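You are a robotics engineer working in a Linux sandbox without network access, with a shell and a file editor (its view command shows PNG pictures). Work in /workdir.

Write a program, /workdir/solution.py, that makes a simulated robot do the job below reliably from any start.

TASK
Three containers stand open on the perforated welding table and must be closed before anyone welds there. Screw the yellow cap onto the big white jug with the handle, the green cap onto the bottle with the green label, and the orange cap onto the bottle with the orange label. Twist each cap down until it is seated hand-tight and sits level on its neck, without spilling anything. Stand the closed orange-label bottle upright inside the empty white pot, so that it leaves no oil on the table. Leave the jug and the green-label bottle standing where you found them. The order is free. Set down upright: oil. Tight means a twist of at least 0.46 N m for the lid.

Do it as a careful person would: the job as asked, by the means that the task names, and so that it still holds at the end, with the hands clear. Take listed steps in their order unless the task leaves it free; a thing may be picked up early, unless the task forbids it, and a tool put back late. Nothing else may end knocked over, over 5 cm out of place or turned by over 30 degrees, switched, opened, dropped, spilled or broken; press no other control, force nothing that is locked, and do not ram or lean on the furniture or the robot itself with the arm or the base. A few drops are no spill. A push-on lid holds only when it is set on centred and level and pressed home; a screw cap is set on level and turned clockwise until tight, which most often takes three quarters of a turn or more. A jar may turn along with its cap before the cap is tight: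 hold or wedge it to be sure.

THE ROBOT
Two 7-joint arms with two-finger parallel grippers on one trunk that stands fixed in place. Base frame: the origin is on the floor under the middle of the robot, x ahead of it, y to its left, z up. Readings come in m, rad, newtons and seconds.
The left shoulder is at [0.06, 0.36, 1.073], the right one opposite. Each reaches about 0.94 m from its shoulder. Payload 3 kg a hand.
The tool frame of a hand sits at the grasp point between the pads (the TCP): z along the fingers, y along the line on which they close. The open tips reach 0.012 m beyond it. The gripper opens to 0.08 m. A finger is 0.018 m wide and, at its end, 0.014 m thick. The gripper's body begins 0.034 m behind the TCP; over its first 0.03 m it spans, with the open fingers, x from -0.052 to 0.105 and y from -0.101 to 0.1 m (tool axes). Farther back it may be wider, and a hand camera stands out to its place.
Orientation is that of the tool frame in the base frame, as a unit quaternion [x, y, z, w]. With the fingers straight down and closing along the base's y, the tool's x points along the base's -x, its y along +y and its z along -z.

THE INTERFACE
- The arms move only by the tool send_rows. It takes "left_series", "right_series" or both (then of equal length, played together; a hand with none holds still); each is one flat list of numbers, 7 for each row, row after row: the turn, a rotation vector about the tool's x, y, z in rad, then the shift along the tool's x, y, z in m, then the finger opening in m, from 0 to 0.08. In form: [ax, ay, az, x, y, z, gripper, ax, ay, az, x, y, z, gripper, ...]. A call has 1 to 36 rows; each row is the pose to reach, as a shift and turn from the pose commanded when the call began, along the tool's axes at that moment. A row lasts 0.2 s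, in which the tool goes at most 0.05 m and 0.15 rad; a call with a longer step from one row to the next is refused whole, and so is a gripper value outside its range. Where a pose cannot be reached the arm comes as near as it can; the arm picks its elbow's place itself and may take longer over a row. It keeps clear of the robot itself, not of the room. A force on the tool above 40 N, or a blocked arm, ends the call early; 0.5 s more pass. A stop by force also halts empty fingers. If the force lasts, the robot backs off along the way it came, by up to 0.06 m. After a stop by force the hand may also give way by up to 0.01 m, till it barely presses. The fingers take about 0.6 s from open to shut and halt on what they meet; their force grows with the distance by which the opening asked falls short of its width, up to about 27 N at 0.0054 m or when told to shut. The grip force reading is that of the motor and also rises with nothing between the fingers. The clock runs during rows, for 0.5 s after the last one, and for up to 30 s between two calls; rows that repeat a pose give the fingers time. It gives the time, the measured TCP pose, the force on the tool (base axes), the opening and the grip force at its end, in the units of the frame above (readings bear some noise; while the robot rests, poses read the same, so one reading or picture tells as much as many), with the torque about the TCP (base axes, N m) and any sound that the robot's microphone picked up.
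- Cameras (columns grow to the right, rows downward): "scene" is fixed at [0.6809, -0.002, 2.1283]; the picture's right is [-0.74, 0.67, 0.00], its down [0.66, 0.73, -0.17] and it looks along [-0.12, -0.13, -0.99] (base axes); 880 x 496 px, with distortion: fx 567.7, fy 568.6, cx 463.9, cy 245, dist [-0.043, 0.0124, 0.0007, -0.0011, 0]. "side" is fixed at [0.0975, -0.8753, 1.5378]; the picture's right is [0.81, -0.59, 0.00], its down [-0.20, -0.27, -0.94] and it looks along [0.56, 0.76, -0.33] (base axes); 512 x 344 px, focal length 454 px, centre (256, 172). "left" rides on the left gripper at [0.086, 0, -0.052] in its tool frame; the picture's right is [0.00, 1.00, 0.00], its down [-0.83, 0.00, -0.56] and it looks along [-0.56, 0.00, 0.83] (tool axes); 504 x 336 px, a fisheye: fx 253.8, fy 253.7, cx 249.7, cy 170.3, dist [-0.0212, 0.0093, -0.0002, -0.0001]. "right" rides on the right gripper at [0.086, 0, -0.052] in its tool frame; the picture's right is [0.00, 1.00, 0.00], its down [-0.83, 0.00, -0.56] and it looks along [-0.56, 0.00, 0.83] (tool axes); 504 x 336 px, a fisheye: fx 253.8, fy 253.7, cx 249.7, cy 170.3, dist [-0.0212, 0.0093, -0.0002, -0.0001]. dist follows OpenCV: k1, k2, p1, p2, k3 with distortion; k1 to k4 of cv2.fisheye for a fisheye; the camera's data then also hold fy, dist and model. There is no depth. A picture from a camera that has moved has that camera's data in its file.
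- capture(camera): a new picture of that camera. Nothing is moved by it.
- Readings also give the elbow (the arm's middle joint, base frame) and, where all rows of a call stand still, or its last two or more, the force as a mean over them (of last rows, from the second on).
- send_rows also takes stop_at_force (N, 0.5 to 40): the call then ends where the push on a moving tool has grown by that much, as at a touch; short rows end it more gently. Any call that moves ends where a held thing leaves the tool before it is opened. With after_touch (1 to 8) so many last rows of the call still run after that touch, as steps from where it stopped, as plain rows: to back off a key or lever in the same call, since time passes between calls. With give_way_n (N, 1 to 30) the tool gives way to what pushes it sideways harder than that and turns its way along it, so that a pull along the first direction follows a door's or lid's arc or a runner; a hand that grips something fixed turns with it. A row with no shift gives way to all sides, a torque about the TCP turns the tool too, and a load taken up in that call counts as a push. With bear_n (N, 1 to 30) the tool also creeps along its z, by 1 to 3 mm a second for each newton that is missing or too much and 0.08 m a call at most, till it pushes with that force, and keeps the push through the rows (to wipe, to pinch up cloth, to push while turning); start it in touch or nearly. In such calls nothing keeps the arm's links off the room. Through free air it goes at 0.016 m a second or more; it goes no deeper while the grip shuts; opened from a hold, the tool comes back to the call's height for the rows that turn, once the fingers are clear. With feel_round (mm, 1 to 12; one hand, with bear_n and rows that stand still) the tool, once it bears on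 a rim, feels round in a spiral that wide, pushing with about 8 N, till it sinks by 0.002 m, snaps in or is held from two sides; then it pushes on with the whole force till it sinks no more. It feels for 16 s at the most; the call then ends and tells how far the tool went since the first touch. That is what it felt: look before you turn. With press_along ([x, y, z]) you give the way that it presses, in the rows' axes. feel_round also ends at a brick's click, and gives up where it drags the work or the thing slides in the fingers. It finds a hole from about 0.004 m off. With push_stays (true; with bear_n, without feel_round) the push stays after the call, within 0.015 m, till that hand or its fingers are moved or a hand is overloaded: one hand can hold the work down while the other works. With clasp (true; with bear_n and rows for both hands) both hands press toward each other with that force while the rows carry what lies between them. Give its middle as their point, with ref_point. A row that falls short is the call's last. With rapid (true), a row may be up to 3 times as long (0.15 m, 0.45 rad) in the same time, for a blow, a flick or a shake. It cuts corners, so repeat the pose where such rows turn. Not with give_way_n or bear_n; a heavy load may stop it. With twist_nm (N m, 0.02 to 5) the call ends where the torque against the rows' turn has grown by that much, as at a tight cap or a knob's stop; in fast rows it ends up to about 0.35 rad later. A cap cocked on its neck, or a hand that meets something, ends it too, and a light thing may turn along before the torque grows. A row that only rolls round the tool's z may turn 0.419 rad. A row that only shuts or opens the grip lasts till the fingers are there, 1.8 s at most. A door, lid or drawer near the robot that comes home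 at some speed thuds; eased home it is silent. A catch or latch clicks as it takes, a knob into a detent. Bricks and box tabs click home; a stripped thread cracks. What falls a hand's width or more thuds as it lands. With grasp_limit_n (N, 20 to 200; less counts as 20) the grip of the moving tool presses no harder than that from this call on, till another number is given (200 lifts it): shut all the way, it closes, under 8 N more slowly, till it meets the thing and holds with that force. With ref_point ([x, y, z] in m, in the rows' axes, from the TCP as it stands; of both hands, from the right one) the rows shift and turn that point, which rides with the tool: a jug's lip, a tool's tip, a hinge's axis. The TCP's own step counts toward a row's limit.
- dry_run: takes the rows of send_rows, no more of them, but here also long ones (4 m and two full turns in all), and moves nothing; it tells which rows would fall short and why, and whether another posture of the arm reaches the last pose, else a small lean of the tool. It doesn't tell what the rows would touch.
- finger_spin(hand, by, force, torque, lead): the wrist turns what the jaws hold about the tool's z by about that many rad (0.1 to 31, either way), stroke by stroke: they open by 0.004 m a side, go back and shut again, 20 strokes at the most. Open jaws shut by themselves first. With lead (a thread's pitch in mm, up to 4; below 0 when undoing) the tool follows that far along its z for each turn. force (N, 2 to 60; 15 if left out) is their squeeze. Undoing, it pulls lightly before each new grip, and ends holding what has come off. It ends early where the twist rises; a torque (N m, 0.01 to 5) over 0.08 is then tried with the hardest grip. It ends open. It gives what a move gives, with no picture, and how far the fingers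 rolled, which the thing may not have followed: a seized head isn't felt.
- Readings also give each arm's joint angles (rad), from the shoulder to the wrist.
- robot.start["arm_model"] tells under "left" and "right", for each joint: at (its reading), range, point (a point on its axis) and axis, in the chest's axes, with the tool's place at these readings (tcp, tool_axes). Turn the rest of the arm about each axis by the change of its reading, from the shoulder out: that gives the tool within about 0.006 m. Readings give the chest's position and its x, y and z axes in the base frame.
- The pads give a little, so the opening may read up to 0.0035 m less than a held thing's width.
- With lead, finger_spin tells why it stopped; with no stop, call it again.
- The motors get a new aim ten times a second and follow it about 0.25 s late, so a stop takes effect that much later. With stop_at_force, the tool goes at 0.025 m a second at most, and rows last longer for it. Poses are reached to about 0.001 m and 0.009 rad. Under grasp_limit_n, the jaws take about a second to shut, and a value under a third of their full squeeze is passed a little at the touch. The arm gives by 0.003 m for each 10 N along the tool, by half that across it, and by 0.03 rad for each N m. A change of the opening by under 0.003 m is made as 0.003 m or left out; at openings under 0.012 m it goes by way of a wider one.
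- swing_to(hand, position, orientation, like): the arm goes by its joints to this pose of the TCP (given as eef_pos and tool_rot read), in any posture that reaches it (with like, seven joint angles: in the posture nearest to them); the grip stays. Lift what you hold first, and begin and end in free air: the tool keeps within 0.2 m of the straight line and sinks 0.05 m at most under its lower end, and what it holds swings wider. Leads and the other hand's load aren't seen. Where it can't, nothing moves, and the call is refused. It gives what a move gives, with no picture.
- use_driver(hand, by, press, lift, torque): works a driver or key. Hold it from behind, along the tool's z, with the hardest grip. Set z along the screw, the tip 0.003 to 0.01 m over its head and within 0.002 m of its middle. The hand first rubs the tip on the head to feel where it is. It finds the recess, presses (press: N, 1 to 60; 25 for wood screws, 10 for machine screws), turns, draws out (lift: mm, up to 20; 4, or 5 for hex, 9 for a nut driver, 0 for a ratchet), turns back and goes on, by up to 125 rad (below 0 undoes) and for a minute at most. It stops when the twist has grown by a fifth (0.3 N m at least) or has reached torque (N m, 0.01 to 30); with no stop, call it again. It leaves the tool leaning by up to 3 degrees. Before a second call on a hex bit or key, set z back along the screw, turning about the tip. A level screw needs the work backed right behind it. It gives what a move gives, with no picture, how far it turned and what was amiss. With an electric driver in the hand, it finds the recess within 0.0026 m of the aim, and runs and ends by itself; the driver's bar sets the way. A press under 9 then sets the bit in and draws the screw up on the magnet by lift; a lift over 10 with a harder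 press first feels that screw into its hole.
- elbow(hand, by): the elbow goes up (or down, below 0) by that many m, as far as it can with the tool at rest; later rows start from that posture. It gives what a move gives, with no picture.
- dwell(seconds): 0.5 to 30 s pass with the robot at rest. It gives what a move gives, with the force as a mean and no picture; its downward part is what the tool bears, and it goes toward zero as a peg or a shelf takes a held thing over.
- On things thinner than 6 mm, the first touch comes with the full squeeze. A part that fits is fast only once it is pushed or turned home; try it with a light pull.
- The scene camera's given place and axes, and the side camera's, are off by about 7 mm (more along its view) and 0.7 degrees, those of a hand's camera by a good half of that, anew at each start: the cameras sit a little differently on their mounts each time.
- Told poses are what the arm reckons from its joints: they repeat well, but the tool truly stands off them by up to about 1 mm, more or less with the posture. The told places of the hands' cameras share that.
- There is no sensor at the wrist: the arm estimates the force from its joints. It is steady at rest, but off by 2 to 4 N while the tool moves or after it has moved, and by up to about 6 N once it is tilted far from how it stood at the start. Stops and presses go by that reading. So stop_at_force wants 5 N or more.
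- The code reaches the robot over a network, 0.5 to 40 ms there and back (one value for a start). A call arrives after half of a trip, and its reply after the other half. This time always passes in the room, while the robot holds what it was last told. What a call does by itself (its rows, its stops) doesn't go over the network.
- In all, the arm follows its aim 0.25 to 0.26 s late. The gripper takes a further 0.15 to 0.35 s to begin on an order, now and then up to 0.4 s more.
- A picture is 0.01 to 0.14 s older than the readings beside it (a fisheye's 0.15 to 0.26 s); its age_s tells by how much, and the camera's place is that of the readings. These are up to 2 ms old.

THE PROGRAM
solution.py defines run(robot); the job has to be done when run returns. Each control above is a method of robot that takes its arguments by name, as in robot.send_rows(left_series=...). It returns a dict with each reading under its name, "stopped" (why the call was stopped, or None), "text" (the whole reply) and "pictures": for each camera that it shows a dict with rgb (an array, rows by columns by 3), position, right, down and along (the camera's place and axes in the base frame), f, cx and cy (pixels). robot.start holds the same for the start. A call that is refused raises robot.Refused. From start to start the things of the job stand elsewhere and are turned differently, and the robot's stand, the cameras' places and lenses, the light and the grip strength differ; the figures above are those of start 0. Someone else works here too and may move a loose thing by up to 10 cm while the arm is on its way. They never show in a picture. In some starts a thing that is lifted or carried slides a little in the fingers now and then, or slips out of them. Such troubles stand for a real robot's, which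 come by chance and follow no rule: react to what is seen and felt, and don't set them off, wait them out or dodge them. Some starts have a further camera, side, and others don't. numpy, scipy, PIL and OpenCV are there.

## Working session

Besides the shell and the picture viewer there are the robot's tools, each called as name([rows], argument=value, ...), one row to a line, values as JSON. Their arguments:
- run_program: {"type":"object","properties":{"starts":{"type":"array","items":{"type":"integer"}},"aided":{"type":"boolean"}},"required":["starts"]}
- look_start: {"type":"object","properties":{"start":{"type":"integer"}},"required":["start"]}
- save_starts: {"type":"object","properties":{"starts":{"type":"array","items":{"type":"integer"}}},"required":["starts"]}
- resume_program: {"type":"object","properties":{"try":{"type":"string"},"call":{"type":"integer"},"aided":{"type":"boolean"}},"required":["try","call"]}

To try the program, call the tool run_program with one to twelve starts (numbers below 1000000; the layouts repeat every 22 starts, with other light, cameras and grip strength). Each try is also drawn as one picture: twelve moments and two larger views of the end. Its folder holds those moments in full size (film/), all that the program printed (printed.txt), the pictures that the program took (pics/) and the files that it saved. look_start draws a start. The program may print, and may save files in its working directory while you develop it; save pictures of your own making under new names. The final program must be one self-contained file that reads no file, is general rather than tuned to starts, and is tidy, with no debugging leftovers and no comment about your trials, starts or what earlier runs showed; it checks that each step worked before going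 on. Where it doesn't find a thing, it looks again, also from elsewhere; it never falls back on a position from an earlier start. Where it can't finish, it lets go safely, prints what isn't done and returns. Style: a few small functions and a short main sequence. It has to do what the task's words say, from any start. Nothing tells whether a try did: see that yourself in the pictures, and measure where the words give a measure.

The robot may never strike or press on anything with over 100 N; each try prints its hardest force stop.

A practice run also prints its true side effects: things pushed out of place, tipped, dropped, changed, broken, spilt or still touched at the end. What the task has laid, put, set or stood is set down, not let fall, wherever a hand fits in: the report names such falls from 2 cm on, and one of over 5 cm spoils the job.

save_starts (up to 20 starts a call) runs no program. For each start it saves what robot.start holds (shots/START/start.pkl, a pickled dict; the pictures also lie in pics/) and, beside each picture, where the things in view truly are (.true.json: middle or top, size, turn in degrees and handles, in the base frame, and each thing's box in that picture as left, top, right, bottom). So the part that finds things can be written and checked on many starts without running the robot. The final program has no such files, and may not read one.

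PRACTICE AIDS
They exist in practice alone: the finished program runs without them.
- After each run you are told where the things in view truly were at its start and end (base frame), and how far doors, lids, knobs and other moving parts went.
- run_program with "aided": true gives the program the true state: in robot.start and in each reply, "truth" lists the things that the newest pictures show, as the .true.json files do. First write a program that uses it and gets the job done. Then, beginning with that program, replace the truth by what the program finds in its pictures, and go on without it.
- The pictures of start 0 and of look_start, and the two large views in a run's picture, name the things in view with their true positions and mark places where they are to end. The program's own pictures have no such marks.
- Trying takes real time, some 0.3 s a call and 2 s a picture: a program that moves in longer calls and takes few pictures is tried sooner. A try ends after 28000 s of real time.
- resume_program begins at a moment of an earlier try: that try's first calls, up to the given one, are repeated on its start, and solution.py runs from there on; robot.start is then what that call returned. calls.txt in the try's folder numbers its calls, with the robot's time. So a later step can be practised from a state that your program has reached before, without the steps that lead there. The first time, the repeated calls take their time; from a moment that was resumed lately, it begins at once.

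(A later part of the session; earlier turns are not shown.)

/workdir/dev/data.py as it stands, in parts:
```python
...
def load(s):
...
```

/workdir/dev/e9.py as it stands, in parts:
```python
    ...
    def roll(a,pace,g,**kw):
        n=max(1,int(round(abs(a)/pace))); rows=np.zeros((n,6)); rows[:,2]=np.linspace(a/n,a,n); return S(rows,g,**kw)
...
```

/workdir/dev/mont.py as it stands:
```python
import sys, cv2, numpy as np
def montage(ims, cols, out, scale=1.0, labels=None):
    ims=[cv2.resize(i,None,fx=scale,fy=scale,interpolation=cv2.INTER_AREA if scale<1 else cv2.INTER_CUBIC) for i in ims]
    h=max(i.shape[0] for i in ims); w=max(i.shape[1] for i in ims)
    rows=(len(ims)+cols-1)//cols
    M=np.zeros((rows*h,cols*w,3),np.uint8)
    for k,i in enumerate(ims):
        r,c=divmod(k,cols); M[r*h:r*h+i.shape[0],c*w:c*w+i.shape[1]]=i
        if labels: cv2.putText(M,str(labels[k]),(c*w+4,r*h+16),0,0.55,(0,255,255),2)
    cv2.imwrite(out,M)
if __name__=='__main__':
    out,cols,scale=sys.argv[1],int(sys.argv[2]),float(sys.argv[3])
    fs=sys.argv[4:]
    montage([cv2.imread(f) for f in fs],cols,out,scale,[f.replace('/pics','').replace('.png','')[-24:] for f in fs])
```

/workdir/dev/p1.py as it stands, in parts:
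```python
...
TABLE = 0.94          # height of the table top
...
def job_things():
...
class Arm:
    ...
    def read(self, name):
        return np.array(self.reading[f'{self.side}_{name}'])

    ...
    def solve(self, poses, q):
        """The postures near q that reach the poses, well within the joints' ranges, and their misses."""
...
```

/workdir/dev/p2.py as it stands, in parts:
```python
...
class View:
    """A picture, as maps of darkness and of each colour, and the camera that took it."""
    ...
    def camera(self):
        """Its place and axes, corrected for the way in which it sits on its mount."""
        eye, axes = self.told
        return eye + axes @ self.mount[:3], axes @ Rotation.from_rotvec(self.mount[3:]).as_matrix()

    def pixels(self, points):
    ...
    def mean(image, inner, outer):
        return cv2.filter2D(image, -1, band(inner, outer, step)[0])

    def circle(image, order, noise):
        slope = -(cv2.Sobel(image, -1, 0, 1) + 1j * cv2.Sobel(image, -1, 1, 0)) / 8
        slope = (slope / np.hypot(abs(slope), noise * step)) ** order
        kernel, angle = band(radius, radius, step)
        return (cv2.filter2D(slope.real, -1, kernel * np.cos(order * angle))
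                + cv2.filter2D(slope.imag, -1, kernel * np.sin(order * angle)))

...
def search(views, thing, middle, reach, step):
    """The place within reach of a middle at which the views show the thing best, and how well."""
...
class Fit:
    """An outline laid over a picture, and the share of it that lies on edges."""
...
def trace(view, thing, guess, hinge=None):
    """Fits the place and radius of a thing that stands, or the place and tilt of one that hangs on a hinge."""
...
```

View /workdir/dev/m1.png

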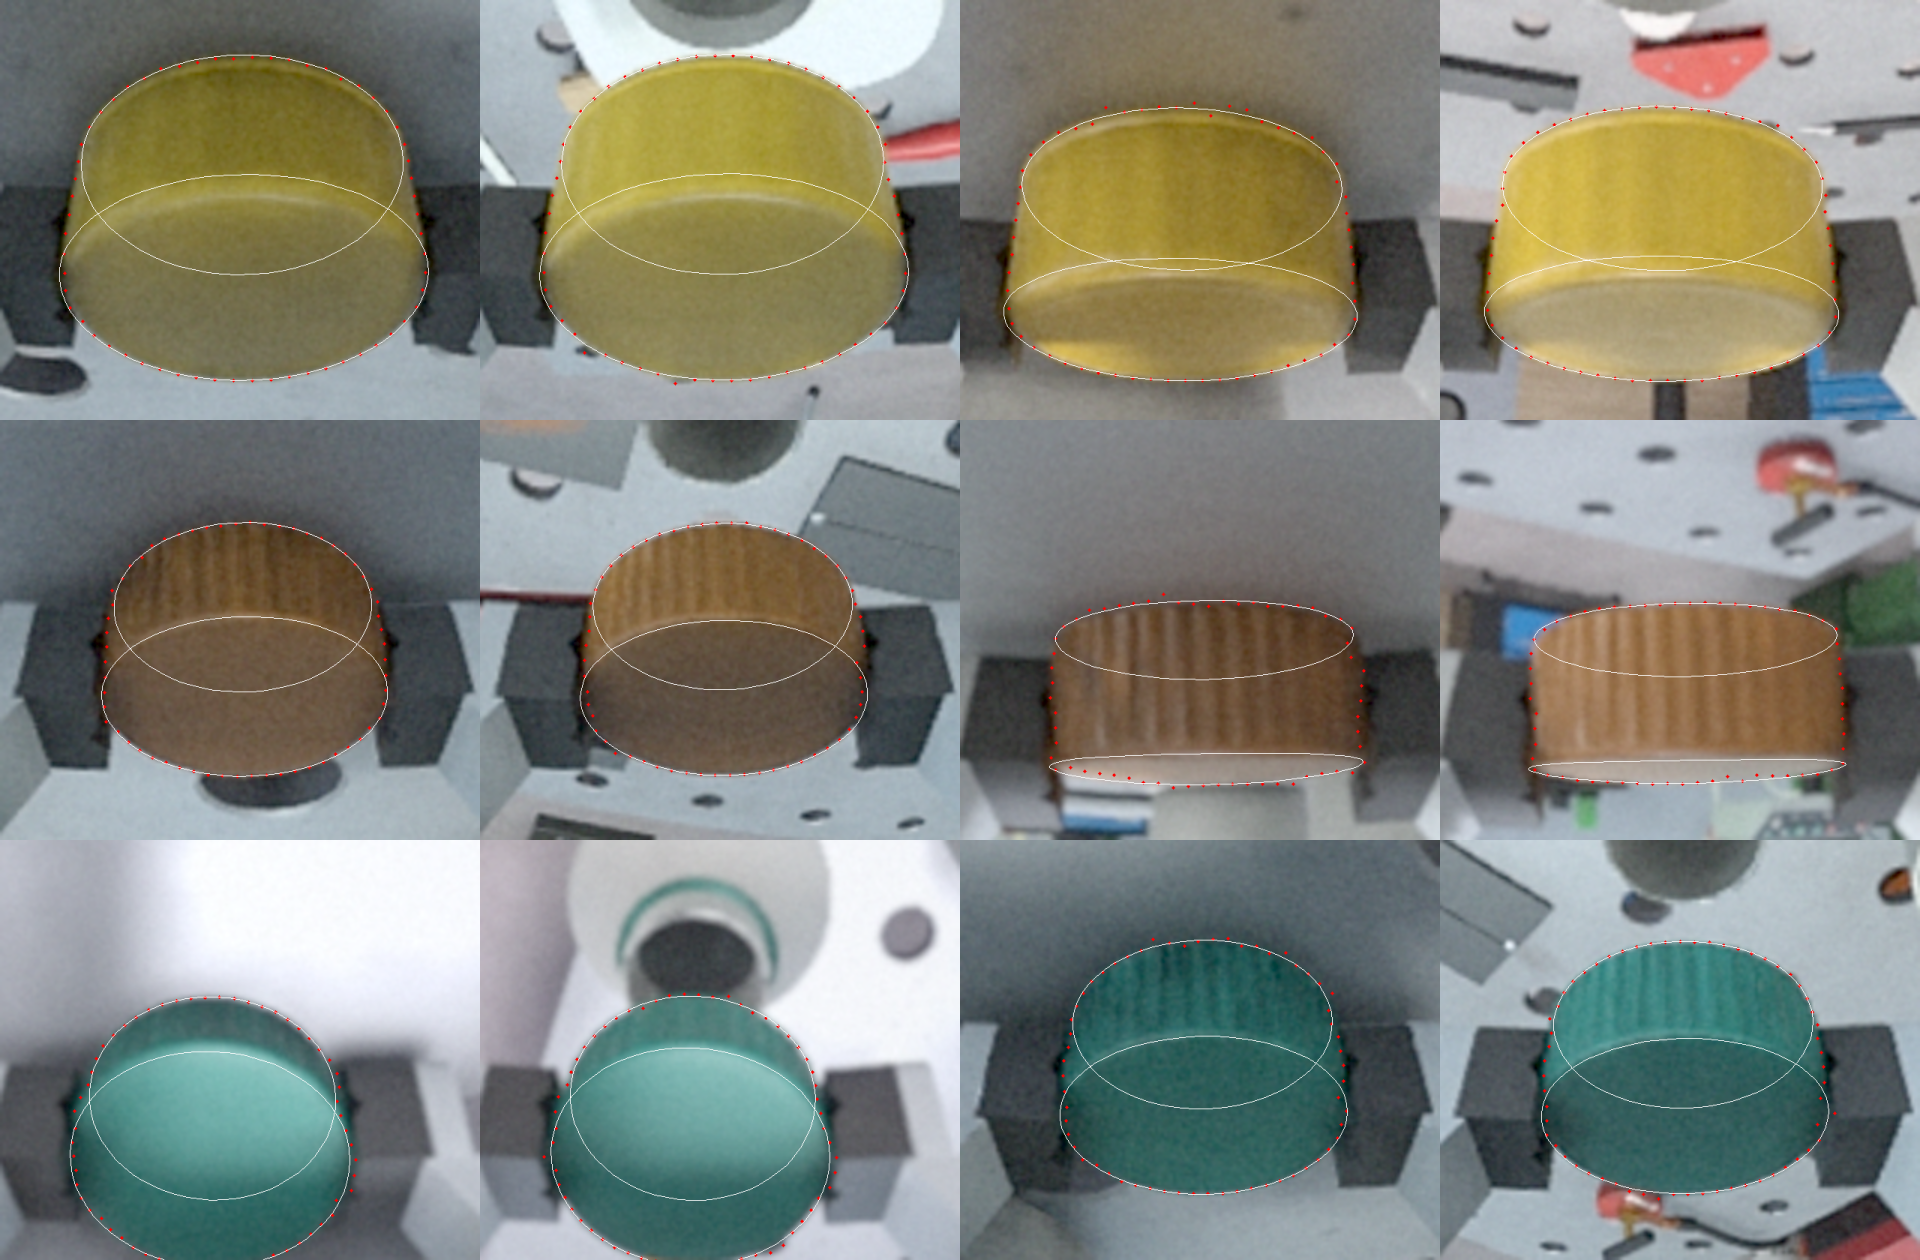

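```bash
cd /workdir/dev && cat > t17.py <<'E'
import data,sys,pickle
exec(open('p1.py').read()+open('p2.py').read())
M=pickle.load(open('mounts.pkl','rb'))
jug,oil,cool,pot=job_things()
RG=np.array([[np.cos(a), np.sin(a), 0] for a in np.linspace(0, 2 * np.pi, 120, endpoint=False)])
def dist(v,place,prof,pts):
    P=np.concatenate([place+RG*r+[0,0,h] for r,h in prof]); u=v.pixels(P).astype(float)
    h=u[cv2.convexHull(u.astype(np.float32),returnPoints=False).ravel()]
    e=np.roll(h,-1,0)-h; n=e[:,::-1]*[1,-1]; n/=np.linalg.norm(n,axis=1,keepdims=True)
    return ((pts[:,None]-h)*n).sum(2).max(1)
for caps in ([jug.cap],[oil.cap,cool.cap]):
    obs=[]
    for s in range(44,66):
        D=data.load(s); L={l['tag']:l for l in D['log']}
        for cap in caps:
            if 'hand over '+cap.name not in L: continue
            a,b,c=(L[k+cap.name] for k in('sight ','hand taken ','hand over ')); cam=a['cam']
            va,vb,vc=(View(l['pic'],M[s,cam]) for l in(a,b,c)); p=np.array([*D['T'][cap.name],TABLE])
            f=trace(va,cap,Fit(p,0,cap.rim[0])); obs.append((va,p,trace.last,'a'))
            Rb,Rc=(Rotation.from_quat(l['read'][cam+'_tool_rot']) for l in(b,c)); pb,pc=(np.array(l['read'][cam+'_eef_pos']) for l in(b,c))
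            g=pc+(Rc*Rb.inv()).apply(p-pb); t=min([t for t in c['truth'] if t['name']=='lid'],key=lambda t:np.linalg.norm(t['centre']-g),default=None)
            if t and t['tilt']==0 and abs(t['centre'][2]-g[2]-cap.height/2)<0.0008:
                f=trace(vc,cap,Fit(g,0,cap.rim[0]),Rc.apply([0,1,0])); obs.append((vc,g,trace.last,'c'))
    H=caps[0].height; R0=caps[0].radius
    def prof(x): return [(x[0],x[1]),(x[2],x[3]),(x[4],x[5])]
    x0=np.array([R0,0,R0,H-0.002,R0-0.002,H])
    n=len(obs)
    from scipy.sparse import lil_matrix
    J=lil_matrix((n*63+6,6+3*n)); 
    for i in range(n): J[i*63:i*63+63,:6]=1; J[i*63:i*63+63,6+3*i:9+3*i]=1
    J[-6:,:6]=1
    def res(x):
        x=x/1000; out=[]
        for i,(v,p,pts,k) in enumerate(obs):
            d=x[6+3*i:9+3*i]; out+= [dist(v,p+d,prof(x),pts)/0.4, d/0.0007*0.7]
        return np.concatenate(out+[(x[:6]-x0)/0.003])
    r=least_squares(res,np.r_[x0*1000,np.zeros(3*n)],jac_sparsity=J,loss='soft_l1',diff_step=None,max_nfev=30,x_scale=1,jac=lambda x:0) if False else None
    x=np.r_[x0*1000,np.zeros(3*n)]
    for it in range(12):
        r0=res(x); A=np.zeros((len(r0),len(x)))
        for j in range(6): y=x.copy(); y[j]+=0.03; A[:,j]=(res(y)-r0)/0.03
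        for j in range(3):
            y=x.copy(); y[6+j::3]+=0.03; d=(res(y)-r0)/0.03
            for i in range(n): A[i*63:i*63+63,6+3*i+j]=d[i*63:i*63+63]
        w=1/(1+r0**2/2); w[:-6].reshape(n,63)[:,60:]=4
        x-=np.linalg.solve(A.T@(w[:,None]*A)+np.eye(len(x)),A.T@(w*r0))
    print(np.round(x[:6],2),'rms',np.median(abs(r0))*0.4)
    for k in 'ac':
        idx=[i for i,o in enumerate(obs) if o[3]==k]
        D=np.array([[x[6+3*i:8+3*i]@(lambda e:e/np.linalg.norm(e))((obs[i][1]-obs[i][0].camera[0])[:2]),x[8+3*i]] for i in idx]); print(k,len(idx),D.mean(0),D.std(0), np.median(r0[:-6].reshape(n,63)[idx,:60])*0.4)
E
OMP_NUM_THREADS=1 python3 t17.py
```

```text
[23.7   0.34 23.43 18.67 22.77 21.08] rms 0.1771715899996947
a 20 [ 0.06412179 -0.15261968] [0.29001823 0.1800097 ] -0.008795517801379861
c 19 [-0.19396533  0.15765007] [0.43832174 0.37223519] 0.009969731836514284
[18.83  0.65 18.95 14.4  18.13 16.18] rms 0.177392759306483
a 42 [0.00299096 0.11519678] [0.4110137  0.37232356] 0.0009084018188127447
c 32 [ 0.10800975 -0.19543451] [0.46079792 0.39459054] -0.013439042268241204
```

```bash
cd /workdir/dev && cat > t18.py <<'E'
import data,sys,pickle
exec(open('p1.py').read()+open('p2.py').read())
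from mont import montage
jug,oil,cool,pot=job_things(); ims=[]
small=[(18.85,.6),(18.95,14.4),(18.1,16.2)]
for s in 5,10:
    D=pickle.load(open(f'../runs/015_start{s}/log.pkl','rb'))
    for i,l in enumerate(D['log'][9:]):
        for ves,nm in (oil,'gear'),(cool,'cool'):
            if l['tag'] not in('sight '+ves.name,'sight '+ves.cap.name,'twisted '+ves.name): continue
            b=[t for t in l['truth'] if t['name'].startswith(nm)]
            if not b: continue
            c=[t for t in l['truth'] if t['name']=='lid' and np.hypot(*(np.array(t['centre'])-b[0]['centre'])[:2])<0.01 and t['centre'][2]-b[0]['centre'][2]<0.1]
            if not c: continue
            v=View(l['pic'],np.zeros(6)); base=np.array(c[0]['centre'])-[0,0,0.008]
            q,e=search([v],ves.cap,base,0.01,0.001)
            f=trace(v,ves.cap,Fit(q,0,0.0186))
            u=v.pixels(f.place+[0,0,0.004]); h=int(0.036/np.linalg.norm(v.camera[0]-base)*v.lens['f']); u0=np.round(u).astype(int)-h; k=330/(2*h)
            im=cv2.resize(np.pad(v.lens['rgb'],((199,199),(199,199),(0,0)))[u0[1]+199:u0[1]+199+2*h,u0[0]+199:u0[0]+199+2*h,::-1],(330,330),interpolation=cv2.INTER_CUBIC)
            im=(255*(im/255)**0.7).astype(np.uint8)
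            for q in trace.last: cv2.circle(im,tuple(np.round((q-u0+0.5)*k-0.5).astype(int).tolist()),1,(0,0,255),-1)
            cv2.putText(im,f'{s}/{i+9} top+{(c[0]["foot_top_z"][1]-b[0]["foot_top_z"][1])*1000:.0f} {f.share:.2f} r{f.radius*1000:.1f}',(3,15),0,0.5,(0,255,255),1)
            ims.append(im)
print(len(ims))
montage(ims[:24],6,'m1.png',1)
E
OMP_NUM_THREADS=1 python3 t18.py
```

```text
32
```

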